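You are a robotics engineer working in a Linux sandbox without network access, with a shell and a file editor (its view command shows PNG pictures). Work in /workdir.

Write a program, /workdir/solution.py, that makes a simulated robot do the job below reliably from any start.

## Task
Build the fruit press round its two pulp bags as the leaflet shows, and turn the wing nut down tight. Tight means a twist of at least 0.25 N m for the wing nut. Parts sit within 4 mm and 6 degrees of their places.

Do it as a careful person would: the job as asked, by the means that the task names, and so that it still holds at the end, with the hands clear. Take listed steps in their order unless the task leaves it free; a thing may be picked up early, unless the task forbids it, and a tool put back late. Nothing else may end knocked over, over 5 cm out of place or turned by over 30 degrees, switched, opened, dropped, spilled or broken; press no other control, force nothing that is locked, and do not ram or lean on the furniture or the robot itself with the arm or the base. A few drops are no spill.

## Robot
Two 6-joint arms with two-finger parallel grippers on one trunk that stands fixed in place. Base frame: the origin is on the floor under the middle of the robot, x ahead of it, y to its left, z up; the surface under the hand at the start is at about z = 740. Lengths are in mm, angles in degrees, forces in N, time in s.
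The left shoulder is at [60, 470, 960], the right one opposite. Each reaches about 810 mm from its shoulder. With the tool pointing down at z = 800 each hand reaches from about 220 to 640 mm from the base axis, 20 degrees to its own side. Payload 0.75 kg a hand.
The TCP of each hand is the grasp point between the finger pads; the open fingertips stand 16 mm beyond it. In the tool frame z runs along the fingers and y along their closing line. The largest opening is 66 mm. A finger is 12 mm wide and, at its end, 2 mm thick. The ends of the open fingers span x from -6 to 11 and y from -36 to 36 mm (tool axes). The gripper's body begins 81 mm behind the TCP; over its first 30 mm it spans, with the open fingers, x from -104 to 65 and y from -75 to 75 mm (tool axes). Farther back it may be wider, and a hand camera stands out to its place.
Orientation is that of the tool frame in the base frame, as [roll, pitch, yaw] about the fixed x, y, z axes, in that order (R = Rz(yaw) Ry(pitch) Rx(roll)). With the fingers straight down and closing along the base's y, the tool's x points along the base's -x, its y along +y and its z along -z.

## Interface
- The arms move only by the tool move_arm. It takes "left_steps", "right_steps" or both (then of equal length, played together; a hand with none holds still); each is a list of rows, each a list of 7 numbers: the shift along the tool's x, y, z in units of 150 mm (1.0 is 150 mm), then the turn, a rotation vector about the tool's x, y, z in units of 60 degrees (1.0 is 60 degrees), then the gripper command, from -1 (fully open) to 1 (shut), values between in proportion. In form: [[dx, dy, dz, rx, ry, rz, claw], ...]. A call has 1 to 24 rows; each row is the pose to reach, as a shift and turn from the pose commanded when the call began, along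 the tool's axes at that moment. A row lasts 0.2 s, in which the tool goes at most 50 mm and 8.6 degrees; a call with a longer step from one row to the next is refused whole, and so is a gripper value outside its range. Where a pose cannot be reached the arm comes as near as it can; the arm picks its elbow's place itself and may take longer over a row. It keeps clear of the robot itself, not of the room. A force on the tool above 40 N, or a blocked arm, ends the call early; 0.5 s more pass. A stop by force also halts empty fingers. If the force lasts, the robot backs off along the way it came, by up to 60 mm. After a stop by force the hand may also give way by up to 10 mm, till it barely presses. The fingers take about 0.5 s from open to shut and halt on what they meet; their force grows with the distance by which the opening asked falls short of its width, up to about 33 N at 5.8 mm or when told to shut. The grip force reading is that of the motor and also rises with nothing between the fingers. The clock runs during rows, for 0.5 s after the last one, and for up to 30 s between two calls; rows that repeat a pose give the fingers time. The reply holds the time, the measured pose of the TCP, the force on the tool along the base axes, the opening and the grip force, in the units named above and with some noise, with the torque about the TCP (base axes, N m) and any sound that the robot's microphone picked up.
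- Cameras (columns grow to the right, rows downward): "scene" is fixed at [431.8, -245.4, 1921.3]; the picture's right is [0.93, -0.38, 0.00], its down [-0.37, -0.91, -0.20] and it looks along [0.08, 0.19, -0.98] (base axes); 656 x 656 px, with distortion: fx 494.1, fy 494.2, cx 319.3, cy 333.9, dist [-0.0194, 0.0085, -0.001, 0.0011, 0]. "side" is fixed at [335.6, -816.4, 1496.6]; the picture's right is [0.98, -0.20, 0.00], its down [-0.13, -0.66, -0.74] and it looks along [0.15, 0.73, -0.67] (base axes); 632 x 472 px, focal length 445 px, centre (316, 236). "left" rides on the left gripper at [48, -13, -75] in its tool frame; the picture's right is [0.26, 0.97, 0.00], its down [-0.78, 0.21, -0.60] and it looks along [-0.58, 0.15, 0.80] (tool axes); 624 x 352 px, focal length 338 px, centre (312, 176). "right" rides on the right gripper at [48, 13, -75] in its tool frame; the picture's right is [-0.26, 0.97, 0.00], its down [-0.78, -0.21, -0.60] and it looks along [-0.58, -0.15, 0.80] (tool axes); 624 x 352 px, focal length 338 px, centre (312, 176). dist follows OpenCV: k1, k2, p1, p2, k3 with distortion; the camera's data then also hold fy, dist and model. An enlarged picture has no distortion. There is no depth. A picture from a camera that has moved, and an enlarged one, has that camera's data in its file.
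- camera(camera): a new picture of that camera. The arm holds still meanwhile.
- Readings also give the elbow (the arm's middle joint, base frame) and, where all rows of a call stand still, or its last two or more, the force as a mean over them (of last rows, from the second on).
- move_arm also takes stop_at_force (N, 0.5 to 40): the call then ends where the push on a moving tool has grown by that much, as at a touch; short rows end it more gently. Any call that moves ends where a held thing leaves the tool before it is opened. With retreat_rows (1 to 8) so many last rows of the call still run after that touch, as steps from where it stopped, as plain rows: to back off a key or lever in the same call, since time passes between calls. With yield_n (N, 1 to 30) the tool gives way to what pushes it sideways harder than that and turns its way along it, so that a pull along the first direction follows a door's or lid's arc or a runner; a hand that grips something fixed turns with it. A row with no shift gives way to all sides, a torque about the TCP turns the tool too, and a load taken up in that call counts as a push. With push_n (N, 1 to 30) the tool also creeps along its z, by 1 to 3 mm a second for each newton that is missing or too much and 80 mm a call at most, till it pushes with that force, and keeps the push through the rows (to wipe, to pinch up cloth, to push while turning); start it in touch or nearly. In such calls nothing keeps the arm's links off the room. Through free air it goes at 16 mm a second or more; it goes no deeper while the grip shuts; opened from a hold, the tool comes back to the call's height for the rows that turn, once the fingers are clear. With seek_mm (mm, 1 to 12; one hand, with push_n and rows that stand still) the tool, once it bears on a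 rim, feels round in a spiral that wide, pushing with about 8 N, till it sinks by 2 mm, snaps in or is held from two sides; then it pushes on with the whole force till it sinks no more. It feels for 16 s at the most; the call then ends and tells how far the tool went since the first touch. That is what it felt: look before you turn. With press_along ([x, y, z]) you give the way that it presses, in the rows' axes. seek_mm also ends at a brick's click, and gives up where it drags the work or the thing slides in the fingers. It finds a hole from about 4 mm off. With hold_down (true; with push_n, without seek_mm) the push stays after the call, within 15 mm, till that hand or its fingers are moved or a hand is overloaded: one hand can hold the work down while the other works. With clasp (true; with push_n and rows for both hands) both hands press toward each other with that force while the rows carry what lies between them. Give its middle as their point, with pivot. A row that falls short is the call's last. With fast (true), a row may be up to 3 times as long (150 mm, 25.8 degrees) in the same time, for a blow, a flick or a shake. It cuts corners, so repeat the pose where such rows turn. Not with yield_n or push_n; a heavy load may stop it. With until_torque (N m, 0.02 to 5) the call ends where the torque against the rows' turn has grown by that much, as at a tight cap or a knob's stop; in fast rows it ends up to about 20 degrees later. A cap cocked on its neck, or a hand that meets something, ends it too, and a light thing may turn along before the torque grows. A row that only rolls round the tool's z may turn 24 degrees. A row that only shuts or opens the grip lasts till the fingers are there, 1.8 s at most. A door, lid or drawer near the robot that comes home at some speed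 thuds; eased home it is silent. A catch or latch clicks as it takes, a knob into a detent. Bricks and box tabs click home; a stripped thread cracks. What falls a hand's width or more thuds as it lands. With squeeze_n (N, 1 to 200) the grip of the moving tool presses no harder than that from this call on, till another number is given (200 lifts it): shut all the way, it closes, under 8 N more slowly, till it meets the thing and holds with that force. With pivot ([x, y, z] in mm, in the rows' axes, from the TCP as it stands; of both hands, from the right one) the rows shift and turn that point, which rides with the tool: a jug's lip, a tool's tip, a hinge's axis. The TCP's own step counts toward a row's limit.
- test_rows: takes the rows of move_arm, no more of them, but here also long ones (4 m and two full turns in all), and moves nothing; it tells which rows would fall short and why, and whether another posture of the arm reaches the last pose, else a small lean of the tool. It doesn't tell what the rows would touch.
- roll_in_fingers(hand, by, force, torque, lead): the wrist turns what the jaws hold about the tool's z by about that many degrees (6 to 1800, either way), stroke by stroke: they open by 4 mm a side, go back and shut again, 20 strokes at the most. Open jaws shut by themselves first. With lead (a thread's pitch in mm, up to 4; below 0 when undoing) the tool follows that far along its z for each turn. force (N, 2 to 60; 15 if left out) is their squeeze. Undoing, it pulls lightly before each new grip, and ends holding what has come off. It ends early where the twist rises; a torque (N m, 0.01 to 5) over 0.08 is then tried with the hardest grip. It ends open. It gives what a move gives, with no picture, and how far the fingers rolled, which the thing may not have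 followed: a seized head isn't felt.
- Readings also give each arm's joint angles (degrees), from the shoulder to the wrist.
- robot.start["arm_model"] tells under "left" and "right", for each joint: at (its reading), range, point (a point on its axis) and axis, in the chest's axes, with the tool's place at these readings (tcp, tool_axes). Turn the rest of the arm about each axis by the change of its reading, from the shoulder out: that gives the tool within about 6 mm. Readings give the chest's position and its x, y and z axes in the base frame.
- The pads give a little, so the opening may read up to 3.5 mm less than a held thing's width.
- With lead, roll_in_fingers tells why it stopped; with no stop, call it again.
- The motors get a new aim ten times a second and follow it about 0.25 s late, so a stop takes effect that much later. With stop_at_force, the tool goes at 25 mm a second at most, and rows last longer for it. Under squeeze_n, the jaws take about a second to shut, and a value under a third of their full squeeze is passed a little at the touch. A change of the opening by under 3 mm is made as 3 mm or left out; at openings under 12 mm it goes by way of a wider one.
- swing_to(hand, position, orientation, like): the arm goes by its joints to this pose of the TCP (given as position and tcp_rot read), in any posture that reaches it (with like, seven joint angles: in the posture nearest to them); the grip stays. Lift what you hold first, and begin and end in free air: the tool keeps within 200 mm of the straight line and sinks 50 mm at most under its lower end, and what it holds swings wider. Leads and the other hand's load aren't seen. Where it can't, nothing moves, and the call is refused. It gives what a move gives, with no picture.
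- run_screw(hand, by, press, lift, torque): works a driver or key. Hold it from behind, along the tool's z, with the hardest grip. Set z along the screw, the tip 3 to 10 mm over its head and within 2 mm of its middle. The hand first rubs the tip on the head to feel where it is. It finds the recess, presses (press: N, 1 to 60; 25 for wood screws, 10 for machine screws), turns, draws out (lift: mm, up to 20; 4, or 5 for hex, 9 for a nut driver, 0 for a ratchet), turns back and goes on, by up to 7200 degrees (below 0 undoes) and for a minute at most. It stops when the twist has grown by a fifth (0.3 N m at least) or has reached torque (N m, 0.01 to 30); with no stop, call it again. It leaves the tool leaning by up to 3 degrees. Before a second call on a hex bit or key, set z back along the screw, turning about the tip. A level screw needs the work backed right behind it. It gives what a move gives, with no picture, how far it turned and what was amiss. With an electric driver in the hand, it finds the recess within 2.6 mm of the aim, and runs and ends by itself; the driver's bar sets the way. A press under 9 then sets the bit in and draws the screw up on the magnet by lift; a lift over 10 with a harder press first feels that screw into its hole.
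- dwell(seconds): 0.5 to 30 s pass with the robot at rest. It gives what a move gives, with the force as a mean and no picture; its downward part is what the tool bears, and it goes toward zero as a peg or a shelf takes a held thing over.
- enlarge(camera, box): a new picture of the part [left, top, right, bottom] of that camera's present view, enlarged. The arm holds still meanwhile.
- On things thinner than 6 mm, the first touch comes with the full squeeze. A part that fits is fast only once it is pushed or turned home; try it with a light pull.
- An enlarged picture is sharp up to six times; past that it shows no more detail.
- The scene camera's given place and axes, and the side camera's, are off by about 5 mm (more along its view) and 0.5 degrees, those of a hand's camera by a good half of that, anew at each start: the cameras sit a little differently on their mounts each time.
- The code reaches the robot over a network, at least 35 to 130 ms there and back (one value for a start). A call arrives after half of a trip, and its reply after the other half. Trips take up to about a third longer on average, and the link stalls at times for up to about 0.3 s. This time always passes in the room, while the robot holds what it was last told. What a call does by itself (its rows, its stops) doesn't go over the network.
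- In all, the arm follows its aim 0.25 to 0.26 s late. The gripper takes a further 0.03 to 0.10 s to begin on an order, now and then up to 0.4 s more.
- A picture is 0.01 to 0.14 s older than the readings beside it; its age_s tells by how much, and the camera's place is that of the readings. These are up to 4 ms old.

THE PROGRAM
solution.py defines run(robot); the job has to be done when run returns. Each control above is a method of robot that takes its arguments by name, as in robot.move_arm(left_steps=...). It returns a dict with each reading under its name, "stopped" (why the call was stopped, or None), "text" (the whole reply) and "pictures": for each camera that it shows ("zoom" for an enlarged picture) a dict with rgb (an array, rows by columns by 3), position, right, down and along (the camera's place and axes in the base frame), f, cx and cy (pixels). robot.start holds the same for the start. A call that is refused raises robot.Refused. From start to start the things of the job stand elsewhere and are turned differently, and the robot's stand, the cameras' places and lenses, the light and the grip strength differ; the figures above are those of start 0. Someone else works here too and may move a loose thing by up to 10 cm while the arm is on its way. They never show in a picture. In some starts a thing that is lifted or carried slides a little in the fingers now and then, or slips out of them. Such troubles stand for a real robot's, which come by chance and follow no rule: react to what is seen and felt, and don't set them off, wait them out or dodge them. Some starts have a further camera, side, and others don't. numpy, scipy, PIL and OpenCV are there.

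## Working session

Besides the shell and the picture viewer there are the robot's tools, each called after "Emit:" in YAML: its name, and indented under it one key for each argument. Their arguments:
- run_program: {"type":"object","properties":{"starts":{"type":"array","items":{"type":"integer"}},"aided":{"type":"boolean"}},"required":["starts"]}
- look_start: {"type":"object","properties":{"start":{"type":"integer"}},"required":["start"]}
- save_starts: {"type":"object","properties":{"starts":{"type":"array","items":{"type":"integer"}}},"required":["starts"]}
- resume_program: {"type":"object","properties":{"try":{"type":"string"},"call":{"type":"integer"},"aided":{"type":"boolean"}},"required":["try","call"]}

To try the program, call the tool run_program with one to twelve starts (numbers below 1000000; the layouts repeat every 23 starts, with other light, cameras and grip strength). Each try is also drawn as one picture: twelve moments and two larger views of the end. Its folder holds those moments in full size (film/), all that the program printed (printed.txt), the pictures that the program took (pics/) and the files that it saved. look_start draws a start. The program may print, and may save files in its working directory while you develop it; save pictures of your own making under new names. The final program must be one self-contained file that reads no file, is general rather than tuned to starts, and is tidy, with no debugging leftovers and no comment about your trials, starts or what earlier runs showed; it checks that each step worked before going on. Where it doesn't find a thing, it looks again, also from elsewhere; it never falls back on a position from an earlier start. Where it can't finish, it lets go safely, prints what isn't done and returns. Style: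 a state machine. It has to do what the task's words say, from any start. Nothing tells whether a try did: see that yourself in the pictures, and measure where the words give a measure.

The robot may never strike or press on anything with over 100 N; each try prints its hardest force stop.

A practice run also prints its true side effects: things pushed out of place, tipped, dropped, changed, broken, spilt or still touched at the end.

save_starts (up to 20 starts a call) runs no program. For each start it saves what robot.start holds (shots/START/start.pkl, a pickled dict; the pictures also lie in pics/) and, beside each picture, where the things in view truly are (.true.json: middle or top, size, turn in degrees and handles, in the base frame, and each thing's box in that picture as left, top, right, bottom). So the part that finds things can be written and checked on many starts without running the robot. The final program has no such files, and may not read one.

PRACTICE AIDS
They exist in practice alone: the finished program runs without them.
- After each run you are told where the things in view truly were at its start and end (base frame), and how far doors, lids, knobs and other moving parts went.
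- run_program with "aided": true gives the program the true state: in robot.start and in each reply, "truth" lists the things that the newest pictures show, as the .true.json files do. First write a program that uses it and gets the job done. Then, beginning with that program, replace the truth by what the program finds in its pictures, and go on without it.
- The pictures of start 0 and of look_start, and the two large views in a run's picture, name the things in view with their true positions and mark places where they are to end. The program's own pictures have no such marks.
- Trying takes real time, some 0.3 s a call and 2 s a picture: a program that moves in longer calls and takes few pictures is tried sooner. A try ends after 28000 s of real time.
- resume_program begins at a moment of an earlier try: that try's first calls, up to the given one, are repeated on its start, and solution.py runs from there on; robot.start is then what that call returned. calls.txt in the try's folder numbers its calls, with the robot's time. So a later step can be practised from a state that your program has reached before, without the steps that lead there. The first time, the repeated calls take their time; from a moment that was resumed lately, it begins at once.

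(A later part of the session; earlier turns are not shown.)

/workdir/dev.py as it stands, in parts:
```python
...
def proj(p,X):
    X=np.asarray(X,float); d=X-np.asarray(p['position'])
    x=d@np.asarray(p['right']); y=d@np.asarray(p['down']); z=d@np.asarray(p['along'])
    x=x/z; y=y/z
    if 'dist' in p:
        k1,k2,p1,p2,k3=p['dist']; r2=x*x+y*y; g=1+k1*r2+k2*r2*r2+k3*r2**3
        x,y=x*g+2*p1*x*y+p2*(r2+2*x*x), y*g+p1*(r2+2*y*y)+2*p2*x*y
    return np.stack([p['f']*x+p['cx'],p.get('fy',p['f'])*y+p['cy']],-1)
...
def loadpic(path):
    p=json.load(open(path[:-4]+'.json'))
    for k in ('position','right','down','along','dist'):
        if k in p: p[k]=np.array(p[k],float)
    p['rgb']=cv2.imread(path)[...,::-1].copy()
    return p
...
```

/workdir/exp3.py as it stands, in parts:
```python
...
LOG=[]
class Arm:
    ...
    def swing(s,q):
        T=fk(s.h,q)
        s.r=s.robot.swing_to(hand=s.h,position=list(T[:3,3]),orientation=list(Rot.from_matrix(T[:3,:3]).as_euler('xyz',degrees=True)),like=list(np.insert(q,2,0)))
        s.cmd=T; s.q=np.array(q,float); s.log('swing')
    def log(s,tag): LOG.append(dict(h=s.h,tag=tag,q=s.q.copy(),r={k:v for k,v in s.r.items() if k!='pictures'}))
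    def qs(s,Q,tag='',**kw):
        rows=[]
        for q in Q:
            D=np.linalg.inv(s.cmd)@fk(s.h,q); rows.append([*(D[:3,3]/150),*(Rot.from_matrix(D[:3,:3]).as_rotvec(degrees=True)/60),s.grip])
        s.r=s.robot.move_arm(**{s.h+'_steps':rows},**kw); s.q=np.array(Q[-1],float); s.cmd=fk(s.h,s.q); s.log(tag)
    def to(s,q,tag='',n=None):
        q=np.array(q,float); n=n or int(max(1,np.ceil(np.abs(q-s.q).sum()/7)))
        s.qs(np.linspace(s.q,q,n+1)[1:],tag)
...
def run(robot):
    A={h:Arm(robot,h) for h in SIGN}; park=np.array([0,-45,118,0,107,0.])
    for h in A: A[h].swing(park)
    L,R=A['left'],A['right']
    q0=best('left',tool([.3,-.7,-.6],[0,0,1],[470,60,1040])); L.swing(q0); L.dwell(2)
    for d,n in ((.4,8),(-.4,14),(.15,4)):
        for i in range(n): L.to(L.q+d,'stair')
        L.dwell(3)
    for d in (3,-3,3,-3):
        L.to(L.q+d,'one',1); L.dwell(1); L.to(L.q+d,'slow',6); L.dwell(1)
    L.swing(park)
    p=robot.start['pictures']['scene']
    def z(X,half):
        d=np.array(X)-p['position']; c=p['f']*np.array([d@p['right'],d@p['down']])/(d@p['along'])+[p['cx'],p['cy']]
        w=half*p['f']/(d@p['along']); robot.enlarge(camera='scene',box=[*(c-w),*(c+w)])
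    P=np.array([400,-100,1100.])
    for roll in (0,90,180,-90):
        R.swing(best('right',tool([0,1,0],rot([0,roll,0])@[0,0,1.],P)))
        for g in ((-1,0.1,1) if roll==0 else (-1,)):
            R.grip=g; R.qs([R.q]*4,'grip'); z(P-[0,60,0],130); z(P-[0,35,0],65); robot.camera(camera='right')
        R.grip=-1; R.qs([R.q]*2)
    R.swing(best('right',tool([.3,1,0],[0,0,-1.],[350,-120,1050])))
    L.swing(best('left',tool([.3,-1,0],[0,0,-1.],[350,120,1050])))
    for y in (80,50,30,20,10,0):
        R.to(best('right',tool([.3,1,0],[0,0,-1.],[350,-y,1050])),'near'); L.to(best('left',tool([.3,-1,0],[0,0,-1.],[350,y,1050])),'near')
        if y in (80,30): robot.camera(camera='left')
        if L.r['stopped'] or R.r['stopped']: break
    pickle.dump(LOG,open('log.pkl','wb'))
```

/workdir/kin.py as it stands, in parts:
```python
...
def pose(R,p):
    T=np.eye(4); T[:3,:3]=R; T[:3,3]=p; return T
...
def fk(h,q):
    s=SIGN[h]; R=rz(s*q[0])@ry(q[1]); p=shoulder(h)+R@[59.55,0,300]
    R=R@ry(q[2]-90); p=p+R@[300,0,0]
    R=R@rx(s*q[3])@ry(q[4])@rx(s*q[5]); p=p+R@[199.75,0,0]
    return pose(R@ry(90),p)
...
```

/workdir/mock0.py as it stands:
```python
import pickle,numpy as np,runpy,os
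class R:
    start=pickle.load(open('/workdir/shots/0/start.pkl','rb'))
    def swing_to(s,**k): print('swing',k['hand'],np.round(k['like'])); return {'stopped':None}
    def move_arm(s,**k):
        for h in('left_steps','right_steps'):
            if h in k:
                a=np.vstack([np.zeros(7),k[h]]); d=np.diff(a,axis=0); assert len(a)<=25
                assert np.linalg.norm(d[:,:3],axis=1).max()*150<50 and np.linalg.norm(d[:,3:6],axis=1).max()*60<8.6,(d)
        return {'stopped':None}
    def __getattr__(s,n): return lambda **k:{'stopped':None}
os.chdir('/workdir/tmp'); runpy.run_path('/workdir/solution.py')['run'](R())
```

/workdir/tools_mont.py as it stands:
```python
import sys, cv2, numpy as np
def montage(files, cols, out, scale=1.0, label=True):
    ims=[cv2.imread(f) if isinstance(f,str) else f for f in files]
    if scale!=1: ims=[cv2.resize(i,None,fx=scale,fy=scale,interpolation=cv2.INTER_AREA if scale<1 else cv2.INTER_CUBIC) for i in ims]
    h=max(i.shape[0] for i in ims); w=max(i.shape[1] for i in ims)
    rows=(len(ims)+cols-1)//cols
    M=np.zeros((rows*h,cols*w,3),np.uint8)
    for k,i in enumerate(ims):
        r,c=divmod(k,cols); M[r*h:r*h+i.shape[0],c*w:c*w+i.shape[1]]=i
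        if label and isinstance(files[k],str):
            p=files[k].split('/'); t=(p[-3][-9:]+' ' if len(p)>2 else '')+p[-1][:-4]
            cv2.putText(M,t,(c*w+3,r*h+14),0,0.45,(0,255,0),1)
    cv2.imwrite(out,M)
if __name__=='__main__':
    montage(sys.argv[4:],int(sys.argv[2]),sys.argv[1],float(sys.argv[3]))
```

```bash
cd /workdir && sed -i 's/for d in (3,-3,3,-3):/for d in (1.8,-1.8,1.8,-1.8):/' exp3.py; cat kin.py exp3.py > solution.py; python3 mock0.py
```

```text
swing left [  0. -45.   0. 118.   0. 107.   0.]
swing right [  0. -45.   0. 118.   0. 107.   0.]
swing left [ 37.  17.   0.  85.  40.  37. 126.]
swing left [  0. -45.   0. 118.   0. 107.   0.]
swing right [  27.   11.    0.  107.  -77.  -67. -121.]
swing right [ 27.  11.   0. 107. -77. -67. -31.]
swing right [ 27.  11.   0. 107. -77. -67.  59.]
swing right [ 27.  11.   0. 107. 103.  67. -31.]
swing right [ 34.   1.   0. 133. -49. -56.  33.]
swing left [ 34.   1.   0. 133. -49. -56.  33.]
/workdir/mock0.py:12: UserWarning: Gimbal lock detected. Setting third angle to zero since it is not possible to uniquely determine all angles.
  os.chdir('/workdir/tmp'); runpy.run_path('/workdir/solution.py')['run'](R())
```

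Emit:
run_program:
  starts: [0,12]

```text
start 0: the program ran to its end; ended at 113 s after 98 calls; force stops 0; side effects: none; picture: runs/009_start0/film.png
truly, at the start (base frame, mm): spindle sleeve middle [355.0, -175.0, 792.0], turned -90.0 degrees; stave middle [629.0, 164.0, 757.0], turned -179.0 degrees; stave middle [310.0, 35.0, 812.0], turned -79.0 degrees; stave middle [580.0, 480.0, 745.0], turned -64.0 degrees; stave middle [464.0, 298.0, 757.0], turned -128.0 degrees; stave middle [334.0, -96.0, 757.0], turned 175.0 degrees; stave middle [645.0, 406.0, 752.0], turned -169.0 degrees; stave middle [528.0, 158.0, 781.0], turned 128.0 degrees; stave middle [440.0, 332.0, 767.0], turned 64.0 degrees; stave middle [444.0, 386.0, 757.0], turned 144.0 degrees; stave middle [542.0, 394.0, 757.0], turned -85.0 degrees; top hoop middle [362.0, 214.0, 761.0], turned 9.0 degrees; pulp bag middle [626.0, -212.0, 795.0], turned 55.0 degrees; half-round board middle [308.0, -404.0, 763.0], turned 39.0 degrees; press block middle [275.0, -220.0, 751.0], turned -74.0 degrees; pulp bag middle [590.0, -428.0, 795.0], turned -102.0 degrees
truly, at the end (base frame, mm): spindle sleeve middle [355.0, -175.0, 792.0], turned -90.0 degrees; stave middle [629.0, 164.0, 757.0], turned -179.0 degrees; stave middle [310.0, 35.0, 812.0], turned -79.0 degrees; stave middle [580.0, 480.0, 745.0], turned -64.0 degrees; stave middle [464.0, 298.0, 757.0], turned -128.0 degrees; stave middle [334.0, -96.0, 757.0], turned 175.0 degrees; stave middle [645.0, 406.0, 752.0], turned -169.0 degrees; stave middle [528.0, 158.0, 781.0], turned 128.0 degrees; stave middle [440.0, 332.0, 767.0], turned 64.0 degrees; stave middle [444.0, 386.0, 757.0], turned 144.0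 degrees; stave middle [542.0, 394.0, 757.0], turned -85.0 degrees; top hoop middle [362.0, 214.0, 761.0], turned 9.0 degrees; pulp bag middle [626.0, -212.0, 795.0], turned 55.0 degrees; half-round board middle [308.0, -404.0, 763.0], turned 39.0 degrees; press block middle [275.0, -220.0, 751.0], turned -74.0 degrees; pulp bag middle [590.0, -428.0, 795.0], turned -102.0 degrees

start 12: the program ran to its end; ended at 116 s after 98 calls; force stops 0; side effects: none; picture: runs/009_start12/film.png
truly, at the start (base frame, mm): spindle sleeve middle [355.0, -175.0, 792.0], turned -90.0 degrees; stave middle [421.0, 158.0, 757.0], turned 172.0 degrees; stave middle [617.0, 132.0, 812.0], turned 102.0 degrees; stave middle [333.0, 87.0, 757.0], turned -86.0 degrees; stave middle [552.0, 408.0, 812.0], turned 173.0 degrees; stave middle [529.0, 163.0, 781.0], turned 163.0 degrees; stave middle [587.0, 406.0, 812.0], turned 171.0 degrees; stave middle [480.0, 303.0, 767.0], turned 77.0 degrees; stave middle [477.0, 335.0, 757.0], turned 80.0 degrees; stave middle [543.0, 361.0, 812.0], turned 137.0 degrees; stave middle [364.0, -28.0, 757.0], turned -104.0 degrees; top hoop middle [350.0, 301.0, 761.0], turned 23.0 degrees; pulp bag middle [604.0, -351.0, 795.0], turned 8.0 degrees; half-round board middle [510.0, -215.0, 763.0], turned -90.0 degrees; press block middle [344.0, -380.0, 764.0], turned 1.0 degrees; pulp bag middle [410.0, -308.0, 795.0], turned 4.0 degrees
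truly, at the end (base frame, mm): spindle sleeve middle [355.0, -175.0, 792.0], turned -90.0 degrees; stave middle [421.0, 158.0, 757.0], turned 172.0 degrees; stave middle [617.0, 132.0, 812.0], turned 102.0 degrees; stave middle [333.0, 87.0, 757.0], turned -86.0 degrees; stave middle [552.0, 408.0, 812.0], turned 173.0 degrees; stave middle [529.0, 163.0, 781.0], turned 163.0 degrees; stave middle [587.0, 406.0, 812.0], turned 171.0 degrees; stave middle [480.0, 303.0, 767.0], turned 77.0 degrees; stave middle [477.0, 335.0, 757.0], turned 80.0 degrees; stave middle [543.0, 361.0, 812.0], turned 137.0 degrees; stave middle [364.0, -28.0, 757.0], turned -104.0 degrees; top hoop middle [350.0, 301.0, 761.0], turned 23.0 degrees; pulp bag middle [604.0, -351.0, 795.0], turned 8.0 degrees; half-round board middle [510.0, -215.0, 763.0], turned -90.0 degrees; press block middle [344.0, -380.0, 764.0], turned 1.0 degrees; pulp bag middle [410.0, -308.0, 795.0], turned 4.0 degrees
```

```bash
cd /workdir && cat > tmp/an3.py <<'EOF'
import sys; sys.path.insert(0,'/workdir')
from dev import *; from kin import *
np.set_printoptions(precision=2,suppress=True,linewidth=200)
def qread(h,r):
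    q=np.delete(r[h+'_joint angles'],2).astype(float); T=pose(Rot.from_euler('xyz',r[h+'_tcp_rot'],degrees=True).as_matrix(),r[h+'_position'])
    def e(q):
        F=fk(h,q); return np.r_[(F[:3,3]-T[:3,3])/.03,Rot.from_matrix(F[:3,:3]@T[:3,:3].T).as_rotvec(degrees=True)/.03]
    e0=e(q); J=np.array([(e(q+d*1e-3)-e0)/1e-3 for d in np.eye(6)]).T
    return q-np.linalg.solve(J.T@J+np.eye(6)/.03**2,J.T@e0)
if __name__=='__main__':
  for s in sys.argv[1:]:
    L=pickle.load(open(f'/workdir/runs/{s}/log.pkl','rb')); q0=None
    for e in L[2:]:
        h=e['h']; q=qread(h,e['r'])
        if q0 is None: q0=e['q']
        if e['tag']=='grip': print('grip',e['r'][h+'_opening']); continue
        print(f"{e['tag']:6s}{e['r']['time']:5.1f} {e['q'][0]-q0[0]:6.2f}",(q-e['q']),np.array(e['r'][h+'_contact_force']),e['r']['stopped'] or '')
EOF
python3 tmp/an3.py 009_start0
```

```text
swing   6.4   0.00 [-0.02  0.28  0.97 -0.51  0.29 -0.  ] [-6.2  5.1 -0.1] 
dwell   8.9   0.00 [-0.03  0.33  0.87 -0.45  0.25 -0.02] [-5.2  4.9  0. ] 
stair   9.8   0.40 [-0.14  0.26  0.46 -0.43 -0.07  0.08] [-2.7  1.4  0.7] 
stair  10.6   0.80 [-0.15  0.09  0.4   0.03 -0.09 -0.35] [ 1.8 -1.3  2.5] 
stair  11.4   1.20 [ 0.15  0.01  0.1  -0.64 -0.33  0.6 ] [-0.4 -0.6  2.1] 
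stair  12.2   1.60 [ 0.06  0.08  0.24 -0.56 -0.4  -0.13] [ 1.4 -0.3  2.6] 
stair  12.9   2.00 [-0.25  0.18  0.16 -0.07  0.11 -0.23] [-0.5 -0.1  1.8] 
stair  13.7   2.40 [-0.02  0.2   0.02 -0.43 -0.18  0.4 ] [-1.3  0.1  1.8] 
stair  14.5   2.80 [-0.17  0.11  0.03 -0.55 -0.1  -0.03] [ 0.7 -0.7  2.6] 
stair  15.3   3.20 [-0.42  0.36 -0.26 -0.05  0.3  -0.31] [0.5 0.1 2.4] 
dwell  18.9   3.20 [-0.38  0.41 -0.11 -0.02  0.35 -0.3 ] [-0.1 -0.8  1.7] 
stair  19.6   2.80 [ 0.04  0.82  0.31 -0.42  0.41  0.37] [-0.1  0.7 -0.1] 
stair  20.4   2.40 [0.07 1.19 0.72 0.05 0.3  0.15] [ 0.6 -0.9 -2. ] 
stair  21.2   2.00 [ 0.09  1.56  0.86 -0.44  0.42  0.28] [-0.3 -0.6 -3.2] 
stair  22.0   1.60 [-0.    1.9   0.83  0.14  0.42 -0.23] [ 1.1 -1.9 -3.8] 
stair  22.8   1.20 [-0.01  2.04  0.48 -0.15  0.76  0.27] [ 0.9 -0.6 -4.8] 
stair  23.6   0.80 [ 0.12  2.02  0.5  -0.16  0.56  0.27] [ 2.1 -0.7 -4.8] 
stair  24.4   0.40 [ 0.11  2.1   0.62 -0.07  0.2  -0.34] [ 2.5 -2.5 -2.4] 
stair  25.2   0.00 [ 0.04  2.11  0.71  0.05  0.31 -0.16] [ 1.6 -0.1 -4.7] 
stair  25.9  -0.40 [0.18 2.01 0.8  0.03 0.46 0.05] [ 1.8 -0.1 -3.3] 
stair  26.7  -0.80 [ 0.15  2.    0.93  0.15  0.2  -0.43] [ 2.1 -1.5 -3.3] 
stair  27.5  -1.20 [ 0.33  2.04  0.61 -0.45  0.21  0.64] [ 0.8 -0.9 -3.4] 
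stair  28.3  -1.60 [ 0.11  2.06  0.66 -0.24  0.48  0.47] [ 1.2 -1.2 -3.1] 
stair  29.1  -2.00 [0.14 1.94 1.04 0.16 0.22 0.05] [ 1.2 -0.2 -4.1] 
stair  29.8  -2.40 [ 0.22  2.02  0.72 -0.33  0.33  0.37] [ 1.4 -0.8 -3.1] 
dwell  33.4  -2.40 [ 0.19  1.88  0.6  -0.35  0.28  0.37] [ 3.5 -3.  -1.8] 
stair  34.2  -2.25 [ 0.05  1.68  0.49  0.39 -0.14 -0.66] [ 7.  -5.2 -0.3] 
stair  35.0  -2.10 [-0.1   1.53  0.35  0.16 -0.09 -0.6 ] [ 5.6 -2.4 -0.4] 
stair  35.8  -1.95 [-0.25  1.35  0.27  0.21 -0.15 -0.59] [ 5.2 -4.5  0.8] 
stair  36.6  -1.80 [ 0.03  1.22  0.41 -0.14 -0.29 -0.24] [ 5.9 -3.5  2. ] 
dwell  40.2  -1.80 [ 0.05  1.15  0.56 -0.15 -0.41 -0.22] [ 4.6 -2.6  0.6] 
one    41.0   0.00 [ 0.12 -0.08  0.71 -0.36 -0.59 -0.36] [-0.1 -0.4  2.9] 
dwell  42.6   0.00 [ 0.14  0.12  0.73 -0.16 -0.32 -0.32] [-0.3  0.6  2.3] 
slow   44.3   1.80 [ 0.01  0.18  0.19 -0.55 -0.2  -0.03] [ 0.2 -0.7  2.6] 
dwell  45.9   1.80 [ 0.11  0.3   0.24 -0.55 -0.2   0.05] [-0.3  1.1  2.2] 
one    46.8   0.00 [ 0.11  1.43  1.81  0.04 -0.12 -0.14] [ 2.  -0.8 -4.3] 
dwell  48.4   0.00 [ 0.12  1.37  1.61 -0.15 -0.13 -0.11] [ 1.2 -0.6 -2.9] 
slow   50.1  -1.80 [ 0.16  1.9   1.03  0.04  0.3  -0.23] [ 2.2 -1.5 -2.8] 
dwell  51.7  -1.80 [ 0.17  1.87  0.93  0.05  0.29 -0.21] [ 1.9 -1.9 -2.7] 
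one    52.6   0.00 [ 0.23  0.1   0.98  0.04 -0.54 -0.13] [-0.8  0.7  0.1] 
dwell  54.1   0.00 [ 0.23  0.12  0.98 -0.04 -0.41  0.06] [-1.8  1.7  0.8] 
slow   55.9   1.80 [-0.1   0.24 -0.01 -0.33  0.08 -0.03] [-0.3  0.6  1.7] 
dwell  57.5   1.80 [-0.1   0.27  0.04 -0.35  0.09 -0.03] [-0.6  0.5  2.3] 
one    58.3   0.00 [ 0.08  2.    0.71 -0.21  0.42  0.28] [ 1.4 -1.  -4.2] 
dwell  59.9   0.00 [ 0.07  1.93  0.55 -0.33  0.39  0.3 ] [ 0.8 -0.9 -3.5] 
slow   61.6  -1.80 [ 0.04  2.    0.8   0.02  0.49 -0.16] [ 1.9 -2.1 -2.3] 
dwell  63.2  -1.80 [ 0.06  1.87  0.74  0.03  0.48 -0.14] [ 2.8 -1.8 -2.1] 
swing  65.6 -37.36 [ 0.1   0.41 -0.05  0.18 -0.23  0.07] [ 4.4 -0.3  3.2] 
swing  69.7 -10.76 [0.23 0.12 1.01 0.1  0.48 0.24] [-5.4 -2.9  0.2] 
grip 65.9
grip 30.0
grip 0.0
       76.8 -10.76 [ 0.16  0.18  0.83 -0.22  0.42  0.19] [-1.4  0.  -0.3] 
swing  78.8 -10.76 [ 0.16  0.37  0.73 -0.3   0.11 -0.48] [-7.1 -2.  -0.4] 
grip 65.9
       81.4 -10.76 [ 0.14  0.42  0.61 -0.31  0.05 -0.5 ] [-4.6 -1.7 -0.8] 
swing  83.3 -10.76 [ 0.1   0.43  0.57 -0.57  0.1  -0.1 ] [-5.3 -2.3 -1.1] 
grip 65.9
       85.9 -10.76 [ 0.05  0.45  0.49 -0.49  0.07 -0.08] [-0.4 -0.8  0. ] 
swing  90.4 -10.76 [ 0.26  0.11  0.22 -0.29 -0.42  0.01] [1.5 0.8 2.8] 
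grip 65.9
       93.0 -10.76 [ 0.21  0.13  0.33 -0.26 -0.39  0.05] [-0.3  0.   2.4] 
swing  97.1  -3.05 [ 0.19  1.23  0.01  0.09  0.26 -0.2 ] [ 3.8  3.3 -2.6] 
swing 101.1  -3.05 [-0.15  0.05  0.06 -0.14  0.63  0.04] [-0.6 -0.9  2.2] 
near  102.4   3.15 [-0.15  0.18  0.96 -0.48 -0.23 -0.04] [-5.  -5.6  0.7] 
near  103.8   3.15 [ 0.15 -0.03  1.1  -0.04  0.28 -0.15] [-4.8  3.6  0.8] 
near  105.1   7.16 [-0.2   0.04  1.28 -0.37 -0.37 -0.17] [-3.9 -4.5 -0.4] 
near  106.3   7.16 [ 0.08 -0.39  1.42 -0.16  0.32  0.02] [-4.   5.6  1.3] 
near  107.3   9.56 [-0.2   0.19  1.   -0.5  -0.25  0.06] [-3.8 -5.5  0.9] 
near  108.3   9.56 [-0.2  -0.26  1.36 -0.37  0.18  0.08] [-3.4  5.4  0.9] 
near  109.1  10.68 [-0.31 -0.1   1.08 -0.75 -0.06  0.34] [-3.4 -5.1  0.5] 
near  109.9  10.68 [-0.13 -0.02  1.26 -0.35  0.03  0.05] [-3.9  5.9  0.7] 
near  110.7  11.76 [-0.48  0.01  1.07 -0.91 -0.14  0.41] [-3.4 -6.5  1.5] 
near  111.5  11.76 [-1.   -0.07  1.27 -0.37  0.14  0.21] [-2.5  7.1  0.8] 
near  112.3  12.79 [-1.25  0.17  1.2  -0.68 -0.29  0.46] [ -5.1 -11.9   1.9] 
near  113.1  12.79 [-2.59 -0.02  1.35 -0.09  0.18 -0.25] [-1.4 11.4  1. ] 
```

```bash
cd /workdir && cat > tmp/an3b.py <<'EOF'
import sys; sys.path.insert(0,'/workdir'); sys.path.insert(0,'/workdir/tmp')
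from an3 import *
for s in sys.argv[1:]:
    L=pickle.load(open(f'/workdir/runs/{s}/log.pkl','rb')); q0=None
    for e in L[2:49]:
        h=e['h']; r=e['r']; q=qread(h,r); T=fk(h,e['q']); F=fk(h,q)
        if q0 is None: q0=e['q']
        print(f"{e['tag']:6s}{e['q'][0]-q0[0]:6.2f}",(q-e['q']),F[:3,3]-T[:3,3],Rot.from_matrix(F[:3,:3]@T[:3,:3].T).as_rotvec(degrees=True))
    print(L[5]['r']['text']); print(L[-1]['r']['text'][-400:])
EOF
python3 tmp/an3b.py 009_start12
```

```text
swing   0.00 [-0.03  0.25  1.12 -0.15 -0.08 -0.43] [ -2.2    2.5  -10.91] [ 1.05  0.63 -0.23]
dwell   0.00 [-0.04  0.29  1.05  0.05 -0.15 -0.45] [ -1.8   2.1 -10.4] [ 0.85  0.67 -0.13]
stair   0.40 [-0.    0.35  0.63 -0.42 -0.29  0.1 ] [-0.16  1.69 -8.21] [0.79 0.39 0.15]
stair   0.80 [-0.05  0.18  0.22 -0.15 -0.3  -0.3 ] [ 0.98  0.89 -3.18] [ 0.34 -0.2   0.02]
stair   1.20 [-0.22  0.33  0.01 -0.25  0.16 -0.33] [ 1.53  1.76 -3.91] [ 0.53 -0.01 -0.16]
stair   1.60 [-0.04  0.37  0.25 -0.17 -0.2  -0.33] [ 0.55  0.83 -5.43] [ 0.53  0.   -0.1 ]
stair   2.00 [-0.09  0.32  0.16 -0.13 -0.3  -0.19] [ 1.47  0.98 -4.12] [ 0.35 -0.05  0.12]
stair   2.40 [-0.14  0.38  0.14  0.02 -0.09 -0.45] [ 1.06  1.05 -4.58] [ 0.37  0.03 -0.1 ]
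stair   2.80 [-0.22  0.24  0.2  -0.14 -0.21 -0.3 ] [ 1.85  2.   -3.73] [ 0.37 -0.11  0.1 ]
stair   3.20 [-0.27  0.45 -0.09 -0.02  0.11 -0.4 ] [ 2.1   1.43 -3.94] [ 0.34  0.05 -0.08]
dwell   3.20 [-0.25  0.53  0.01  0.06  0.08 -0.42] [ 1.71  1.43 -5.24] [ 0.39  0.21 -0.07]
stair   2.80 [-0.04  0.92  0.41  0.08  0.4   0.01] [ -2.05   1.09 -12.23] [ 0.92  1.35 -0.19]
stair   2.40 [-0.01  1.32  0.82 -0.15  0.43  0.08] [ -3.24   2.14 -19.39] [ 1.59  1.91 -0.26]
stair   2.00 [-0.03  1.71  0.92  0.18  0.22 -0.13] [ -2.64   1.7  -23.41] [ 1.63  2.2  -0.14]
stair   1.60 [ 0.01  1.79  0.96 -0.16  0.3   0.16] [ -2.84   1.83 -25.12] [ 1.9   2.37 -0.14]
stair   1.20 [ 0.03  1.96  0.78  0.03  0.32 -0.15] [ -2.37   0.65 -25.41] [ 1.82  2.28 -0.33]
stair   0.80 [ 0.13  1.9   0.94  0.15  0.26 -0.24] [ -3.24  -0.   -25.97] [ 1.79  2.34 -0.41]
stair   0.40 [-0.03  1.88  0.84  0.06  0.44 -0.13] [ -2.06   0.8  -25.5 ] [ 1.8   2.4  -0.32]
stair   0.00 [ 0.17  1.95  0.91 -0.15  0.1   0.06] [ -2.1  -0.4 -26.6] [ 1.87  2.29 -0.23]
stair  -0.40 [-0.06  2.    0.98  0.36  0.18 -0.41] [ -0.95   0.42 -27.28] [ 1.7   2.43 -0.22]
stair  -0.80 [ 0.13  1.65  1.25  0.16  0.03 -0.41] [ -2.47  -0.1  -25.91] [ 1.75  2.15 -0.36]
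stair  -1.20 [-0.13  1.88  1.07  0.45  0.42 -0.32] [ -1.1    0.59 -27.21] [ 1.64  2.7  -0.24]
stair  -1.60 [-0.05  1.75  1.24  0.37  0.2  -0.3 ] [ -1.21   0.38 -27.08] [ 1.63  2.57 -0.18]
stair  -2.00 [-0.06  1.93  0.8   0.26  0.32 -0.14] [  0.17  -0.63 -26.11] [ 1.54  2.51 -0.18]
stair  -2.40 [0.18 1.94 0.99 0.38 0.14 0.01] [ -1.12  -2.41 -27.19] [ 1.42  2.71 -0.2 ]
dwell  -2.40 [ 0.15  1.8   0.9   0.36  0.1  -0.03] [ -0.82  -2.23 -25.09] [ 1.31  2.47 -0.17]
stair  -2.25 [ 0.04  1.64  0.71  0.29 -0.12 -0.29] [  0.83  -1.31 -21.67] [ 1.19  1.8  -0.08]
stair  -2.10 [-0.12  1.45  0.6   0.29 -0.22 -0.41] [  2.07  -0.09 -18.67] [1.04 1.4  0.06]
stair  -1.95 [-0.16  1.25  0.54  0.3  -0.31 -0.46] [  2.46   0.4  -15.97] [0.87 1.09 0.14]
stair  -1.80 [-0.19  1.16  0.36  0.03  0.1  -0.35] [  1.9    0.8  -14.69] [ 1.03  1.07 -0.07]
dwell  -1.80 [-0.17  1.12  0.36  0.05  0.09 -0.31] [  1.71   0.6  -14.28] [ 0.97  1.07 -0.06]
one     0.00 [ 0.01  0.33 -0.19 -0.53  0.22  0.09] [ 0.52  0.08 -2.9 ] [ 0.54  0.01 -0.21]
dwell   0.00 [ 0.03  0.4  -0.04 -0.36  0.21  0.08] [-0.1 -0.1 -4.6] [ 0.55  0.29 -0.2 ]
slow    1.80 [ 0.08  0.26  0.24 -0.45 -0.14  0.36] [-0.34  0.58 -4.71] [0.53 0.28 0.13]
dwell   1.80 [ 0.09  0.29  0.29 -0.23 -0.13  0.08] [-0.76  0.29 -5.11] [ 0.48  0.28 -0.02]
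one     0.00 [ 0.25  1.69  1.51  0.15 -0.33  0.06] [ -3.5    0.01 -27.4 ] [1.7  2.44 0.03]
dwell   0.00 [ 0.26  1.64  1.38 -0.02 -0.34  0.1 ] [ -3.1   -0.09 -26.1 ] [1.7  2.21 0.01]
slow   -1.80 [ 0.2   1.59  1.07 -0.54  0.22  0.67] [ -1.99  -0.52 -25.38] [ 1.81  2.48 -0.04]
dwell  -1.80 [ 0.19  1.55  1.01 -0.55  0.11  0.67] [ -1.49  -0.51 -24.38] [1.72 2.32 0.03]
one     0.00 [ 0.06 -0.06  0.83  0.35 -0.39 -0.85] [-1.69  0.8  -4.5 ] [ 0.32 -0.07 -0.26]
dwell   0.00 [ 0.03  0.    0.94  0.45 -0.4  -0.84] [-1.8  1.  -5.8] [ 0.34  0.13 -0.2 ]
slow    1.80 [-0.17  0.29  0.05 -0.24 -0.09 -0.02] [ 1.74  1.47 -3.41] [0.36 0.05 0.15]
dwell   1.80 [-0.19  0.34  0.07 -0.25 -0.04 -0.03] [ 1.74  1.68 -4.21] [0.44 0.12 0.13]
one     0.00 [ 0.04  1.99  0.55 -0.17  0.61  0.37] [ -1.7  -0.2 -25.2] [ 1.78  2.61 -0.23]
dwell   0.00 [ 0.01  1.96  0.46 -0.18  0.58  0.35] [ -1.19  -0.21 -24.2 ] [ 1.7   2.47 -0.2 ]
slow   -1.80 [ 0.07  1.89  0.79 -0.05  0.27  0.07] [ -0.49  -1.   -25.88] [ 1.68  2.4  -0.2 ]
dwell  -1.80 [ 0.07  1.78  0.79  0.16  0.11 -0.14] [ -0.29  -1.2  -24.18] [ 1.46  2.16 -0.19]
time: 10.5
left_position: [460.8, 55.2, 1022.7]
left_tcp_rot: [176.6, -49.9, -64.7]
left_contact_force: [0.3, 0.2, 2.5]
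left_moment: [-0.01, -0.12, 0.07]
left_opening: 66.1
left_finger_force: 0.0
left_joint angles: [38.1, 18.1, 0.0, 86.5, 41.0, 37.1, 126.9]
left_elbow: [178.1, 376.9, 1227.1]
right_position: [177.6, -469.1, 1101.2]
right_tcp_rot: [179.8, -0.4, -179.9]
right_contact_force: [1.7, 0.5, 2.2]
right_moment: [0.07, -0.09, -0.01]
right_opening: 66.1
right_finger_force: 0.1
right_joint angles: [0.2, -44.7, 0.0, 118.0, 0.2, 107.0, 0.1]
right_elbow: [-109.2, -470.8, 1215.0]
left joints allow a turn about the tool's z of: [300.0, -40.0]
chest position: [-0.0, -0.0, 960.0]
chest axes: [[1.0, 0.0, 0.0], [0.0, 1.0, 0.0], [0.0, 0.0, 1.0]]
2.7, 88.5, -101.3]
right_contact_force: [-2.0, -7.8, 0.3]
right_moment: [0.11, -0.1, 0.32]
right_opening: 65.4
right_finger_force: 0.1
right_joint angles: [48.2, 13.8, 0.0, 115.9, -34.8, -43.6, 25.8]
right_elbow: [145.8, -374.0, 1237.0]
left joints allow a turn about the tool's z of: [200.0, -150.0]
chest position: [-0.0, -0.0, 960.0]
chest axes: [[1.0, 0.0, 0.0], [0.0, 1.0, 0.0], [0.0, 0.0, 1.0]]
```

```bash
cd /workdir && ls runs/009_start12/pics/*.png | tr '\n' ' '; python3 - <<'EOF'
from dev import *
f=sorted(glob.glob('runs/009_start12/pics/*_zoom.png'))
montage([f[0],f[6],f[8],f[10],f[3],f[7]],3,'tmp/m.png',1)
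EOF
```

```text
runs/009_start12/pics/000_left.png runs/009_start12/pics/000_right.png runs/009_start12/pics/000_scene.png runs/009_start12/pics/000_side.png runs/009_start12/pics/065_zoom.png runs/009_start12/pics/066_zoom.png runs/009_start12/pics/067_right.png runs/009_start12/pics/069_zoom.png runs/009_start12/pics/070_zoom.png runs/009_start12/pics/071_right.png runs/009_start12/pics/074_zoom.png runs/009_start12/pics/075_zoom.png runs/009_start12/pics/076_right.png runs/009_start12/pics/081_zoom.png runs/009_start12/pics/082_zoom.png runs/009_start12/pics/083_right.png runs/009_start12/pics/087_zoom.png runs/009_start12/pics/088_zoom.png runs/009_start12/pics/089_right.png runs/009_start12/pics/095_zoom.png runs/009_start12/pics/096_zoom.png runs/009_start12/pics/097_right.png runs/009_start12/pics/105_left.png runs/009_start12/pics/111_left.png 
```

View /workdir/tmp/m.png

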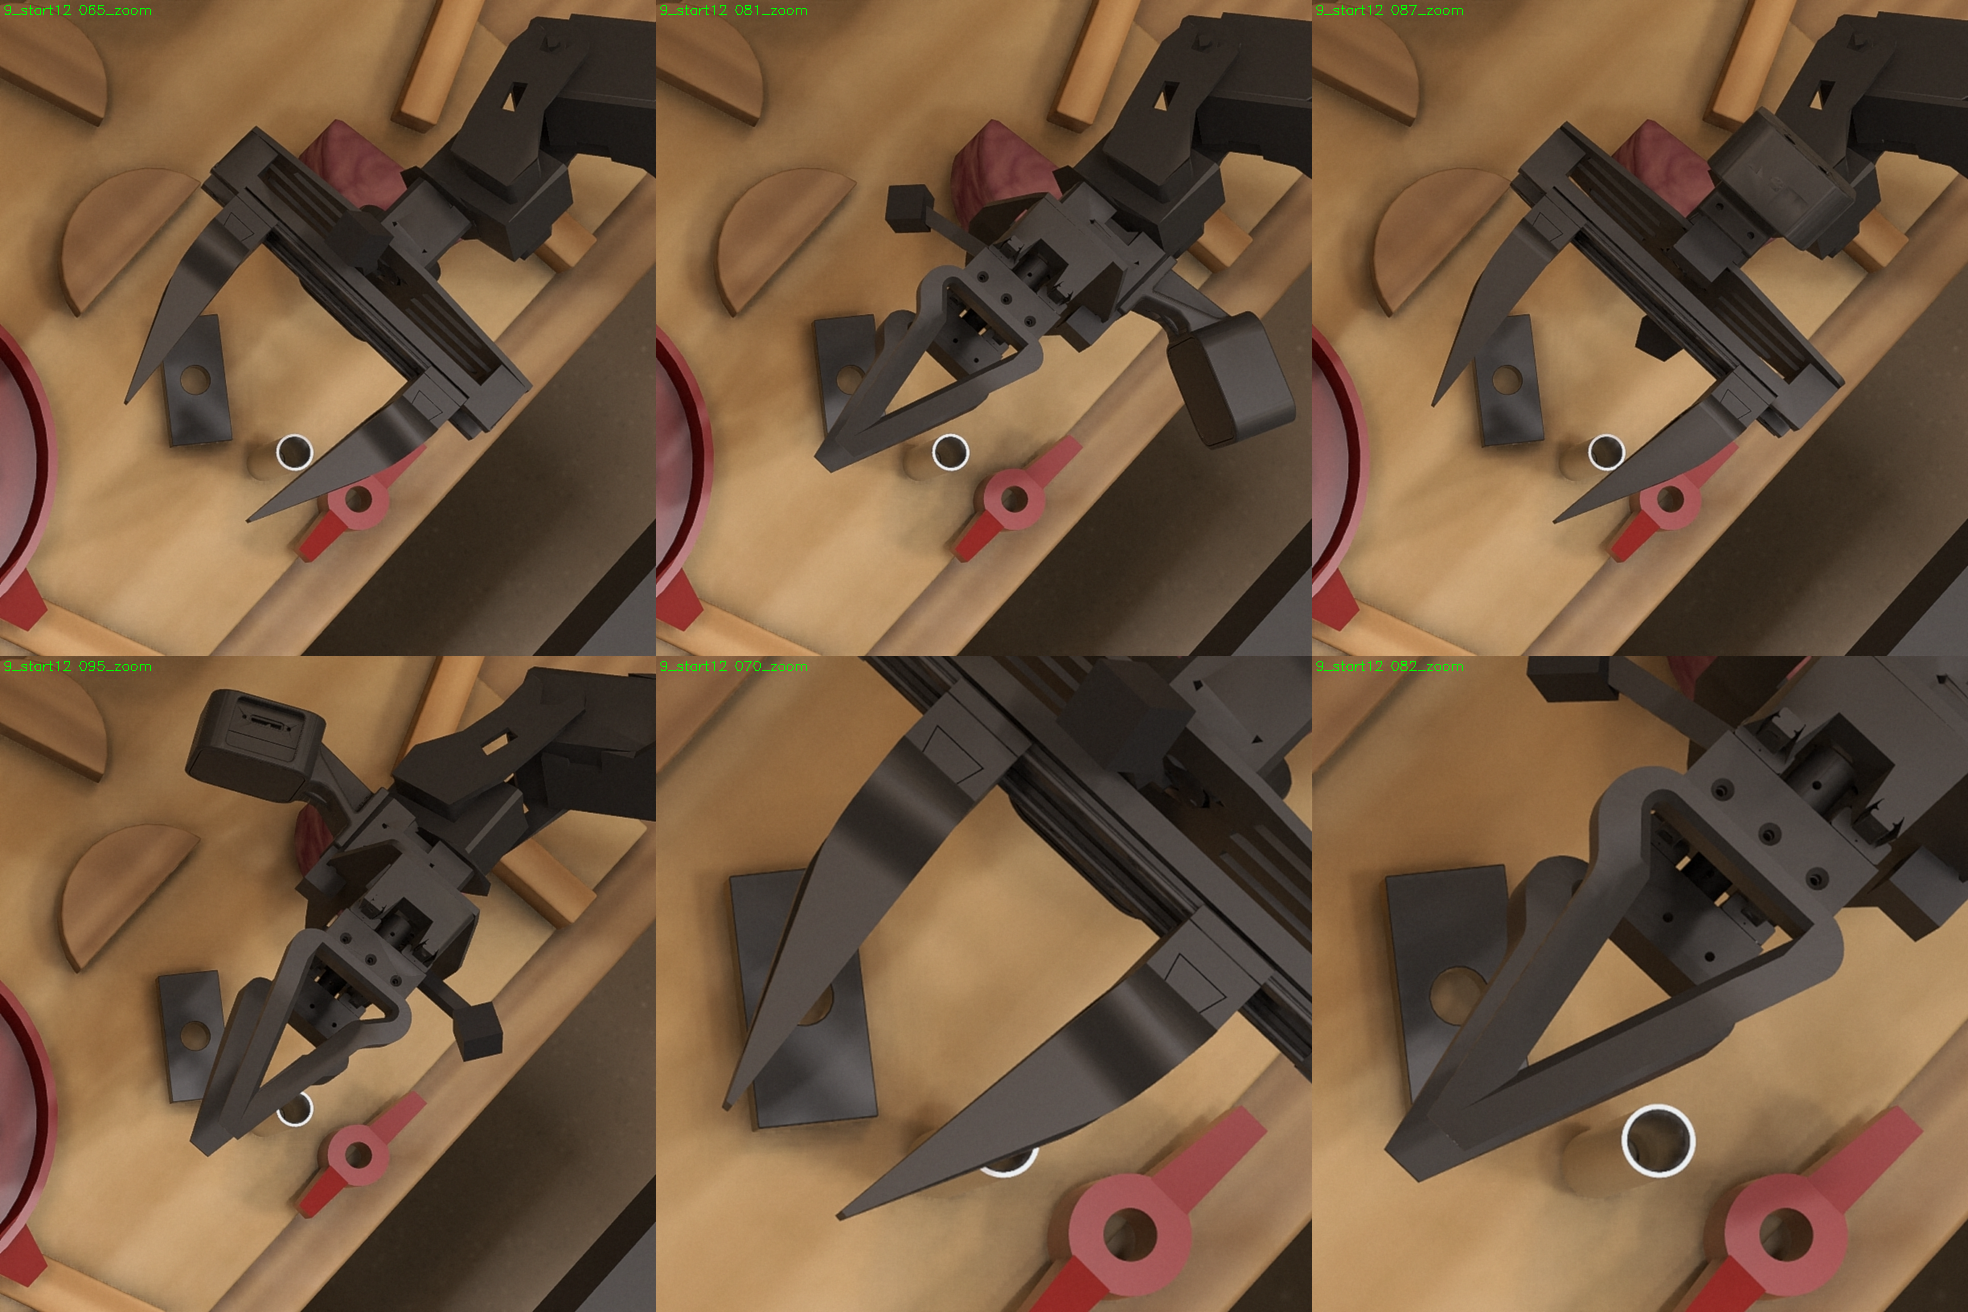

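```bash
cd /workdir && cat > tmp/grip.py <<'EOF'
import sys; sys.path.insert(0,'/workdir'); sys.path.insert(0,'/workdir/tmp')
from an3 import *
run='runs/009_start12'
L=[e for e in pickle.load(open(run+'/log.pkl','rb')) if e['tag']=='grip']
f=sorted(glob.glob(run+'/pics/*_zoom.png'))
def rect(i,k,plane,off,name):
    p=loadpic(f[2*i+k]); r=L[i]['r']; T=pose(Rot.from_euler('xyz',r['right_tcp_rot'],degrees=True).as_matrix(),r['right_position'])
    S=4; a=np.arange(-120,90,1/S) if plane=='y' else np.arange(-90,90,1/S); z=np.arange(-200,30,1/S)
    A,Z=np.meshgrid(a,z,indexing='ij'); O=np.full_like(A,off)
    P=np.stack([A,O,Z] if plane=='y' else [O,A,Z],-1)@T[:3,:3].T+T[:3,3]
    uv=proj(p,P).astype(np.float32); im=cv2.remap(p['rgb'][...,::-1].copy(),uv[...,0]-.5,uv[...,1]-.5,cv2.INTER_CUBIC)
    im=np.clip((im/255.)**.6*255,0,255).astype(np.uint8)
    for v in range(-200,100,10):
        c=(0,255,255) if v%50==0 else (90,120,120); o=im.copy()
        cv2.line(o,(int((v-z[0])*S),0),(int((v-z[0])*S),2000),c,1); cv2.line(o,(0,int((v-a[0])*S)),(2000,int((v-a[0])*S)),c,1); im=cv2.addWeighted(im,.5,o,.5,0)
        if v%20==0: cv2.putText(im,str(v),(int((v-z[0])*S),12),0,.4,(255,255,255)); cv2.putText(im,str(v),(0,int((v-a[0])*S)),0,.4,(255,255,255))
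    cv2.imwrite(name,im); print(name,(np.linalg.inv(T)@np.r_[p['position'],1]).round(0))
rect(0,0,'x',10,'tmp/g0.png'); rect(3,0,'y',36,'tmp/g1.png'); rect(3,0,'y',-36,'tmp/g2.png'); rect(3,0,'y',0,'tmp/g3.png'); rect(2,0,'x',10,'tmp/g4.png')
EOF
python3 tmp/grip.py && python3 tools_mont.py tmp/m.png 2 1 tmp/g0.png tmp/g4.png tmp/g2.png tmp/g3.png
```

```text
tmp/g0.png [818.  56. 144.   1.]
tmp/g1.png [  66. -819.  140.    1.]
tmp/g2.png [  66. -819.  140.    1.]
tmp/g3.png [  66. -819.  140.    1.]
tmp/g4.png [820.  57. 142.   1.]
```

View /workdir/tmp/m.png

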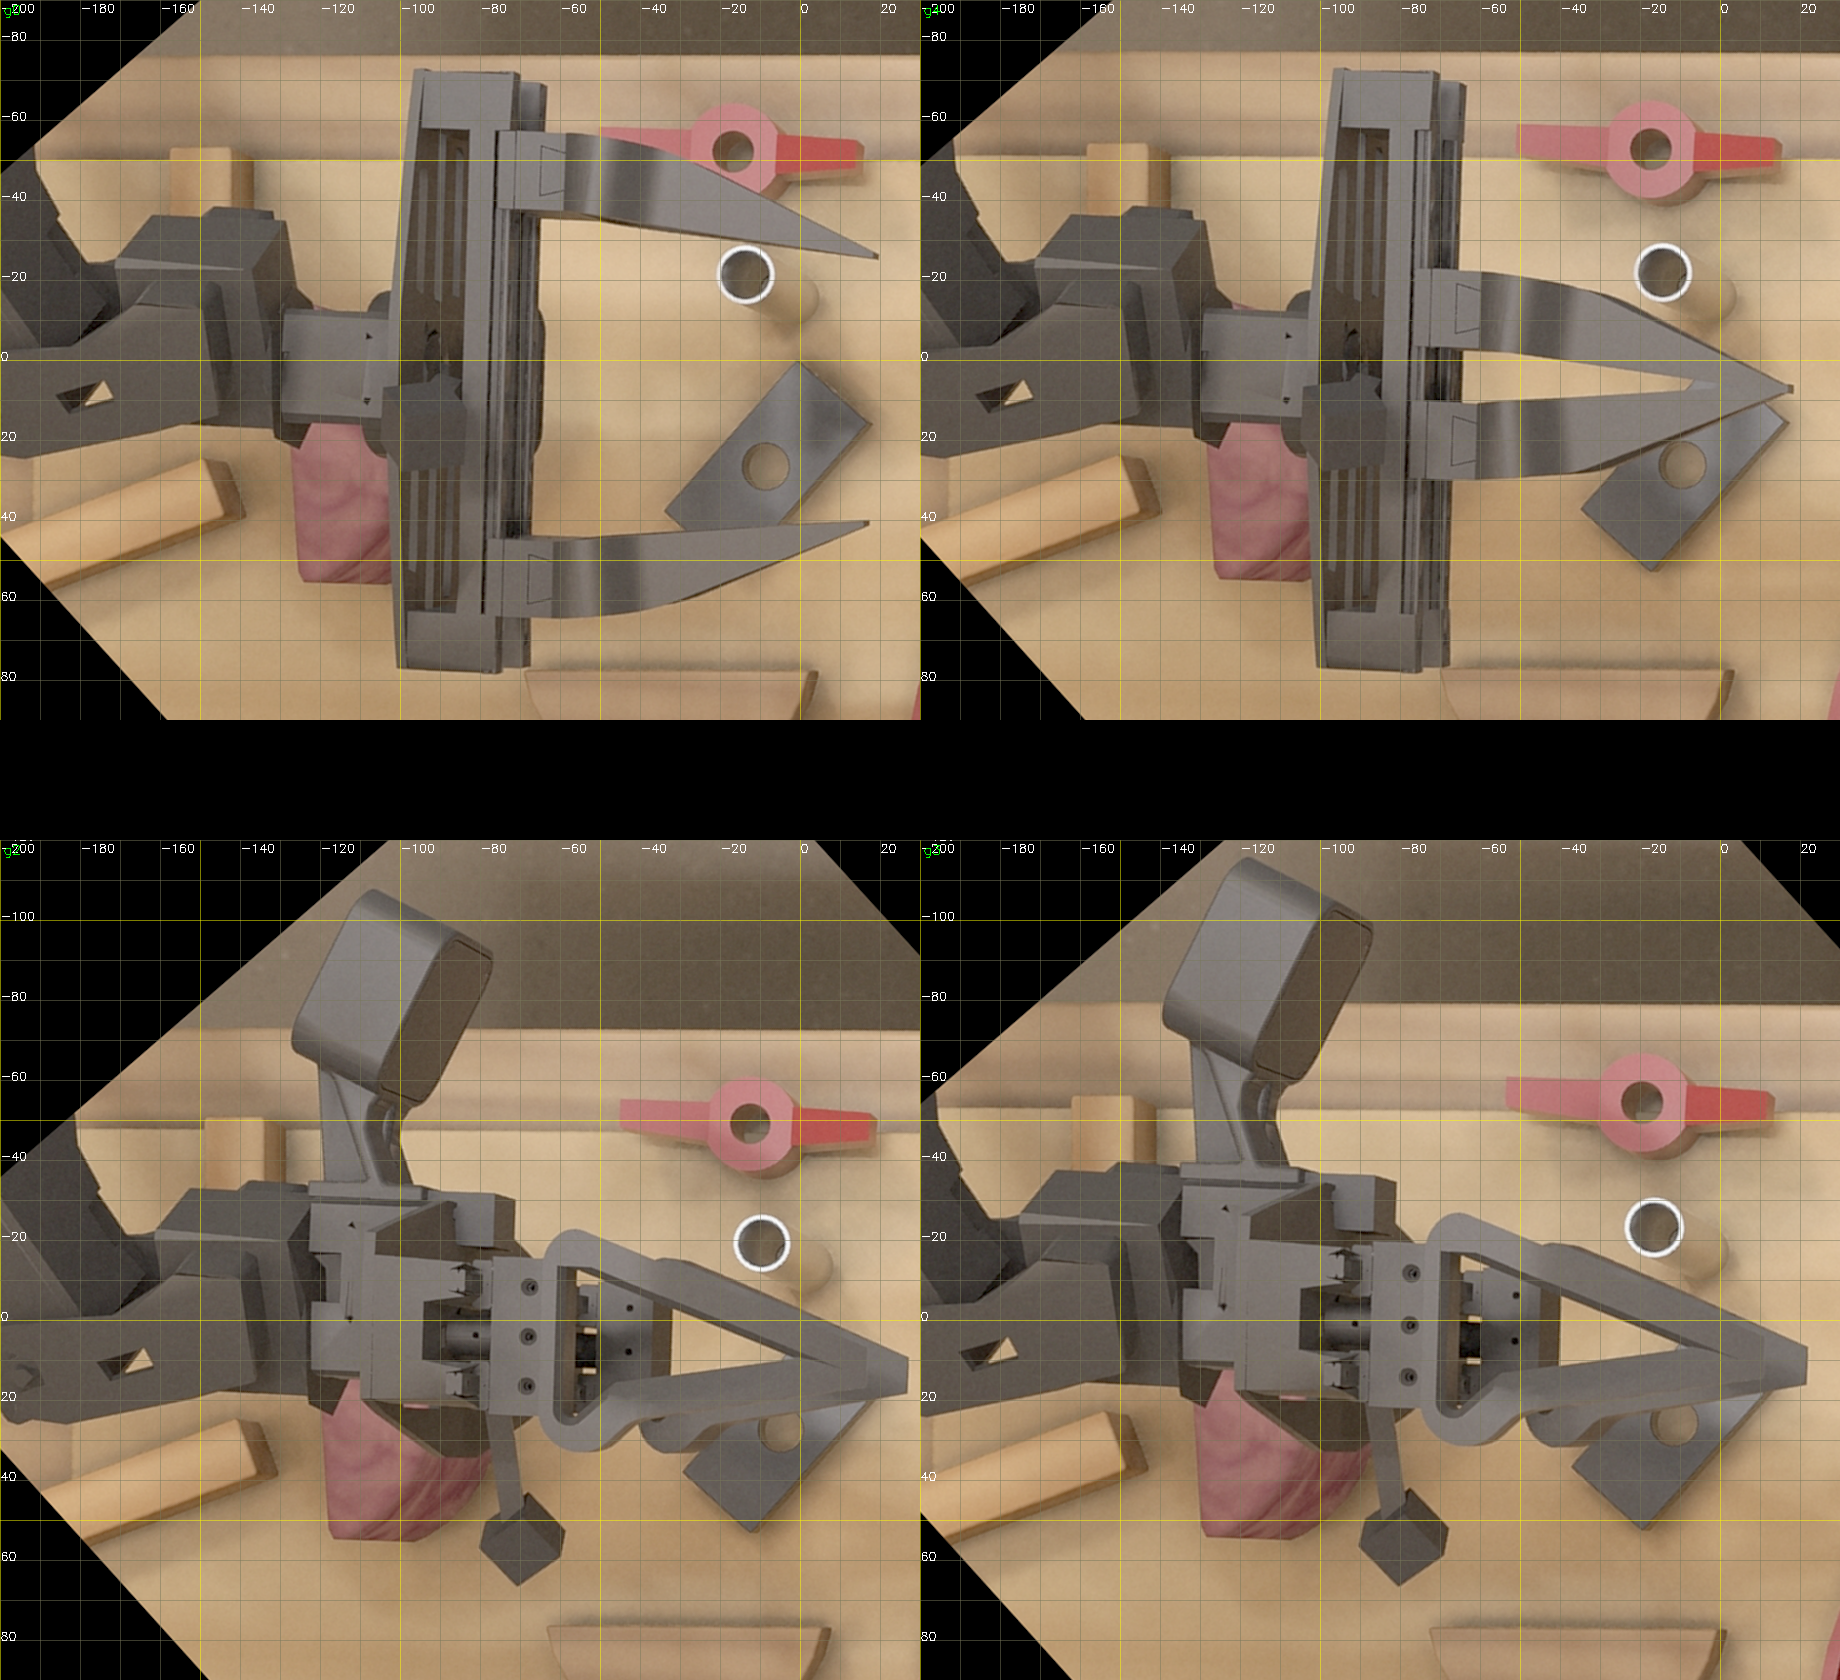

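```bash
cd /workdir
python3 - <<'EOF'
s=open('/workdir/exp3.py').read()
s=s[:s.index("    for d,n in ((.4,8)")]
s+='''    sg=np.array([1,1,1,1,1,1.])
    def reset():
        L.to(q0-sg*3,'reset'); L.to(q0,'reset',4)
    for tag,d,rep,kw in (('zero',0,1,{}),('tiny',.02,1,{}),('small',.12,1,{}),('small3',.12,3,{}),('big',.6,1,{}),('big3',.6,3,{}),('slow',.3,1,dict(stop_at_force=35))):
        reset()
        for i in range(12): L.qs([L.q+sg*d]*rep,tag,**kw)
    reset()
    for i in range(12): L.qs(np.linspace(L.q,L.q+.3,5)[1:],'ramp')
    reset()
    for i in range(12): L.swing(L.q+.3)
    pickle.dump(LOG,open('log.pkl','wb'))
'''
open('/workdir/exp4.py','w').write(s)
EOF
cat kin.py exp4.py > solution.py; python3 mock0.py | tail -2
```

```text
swing left [ 41.  20.   0.  89.  44.  40. 130.]
swing left [ 41.  21.   0.  89.  44.  40. 130.]
```

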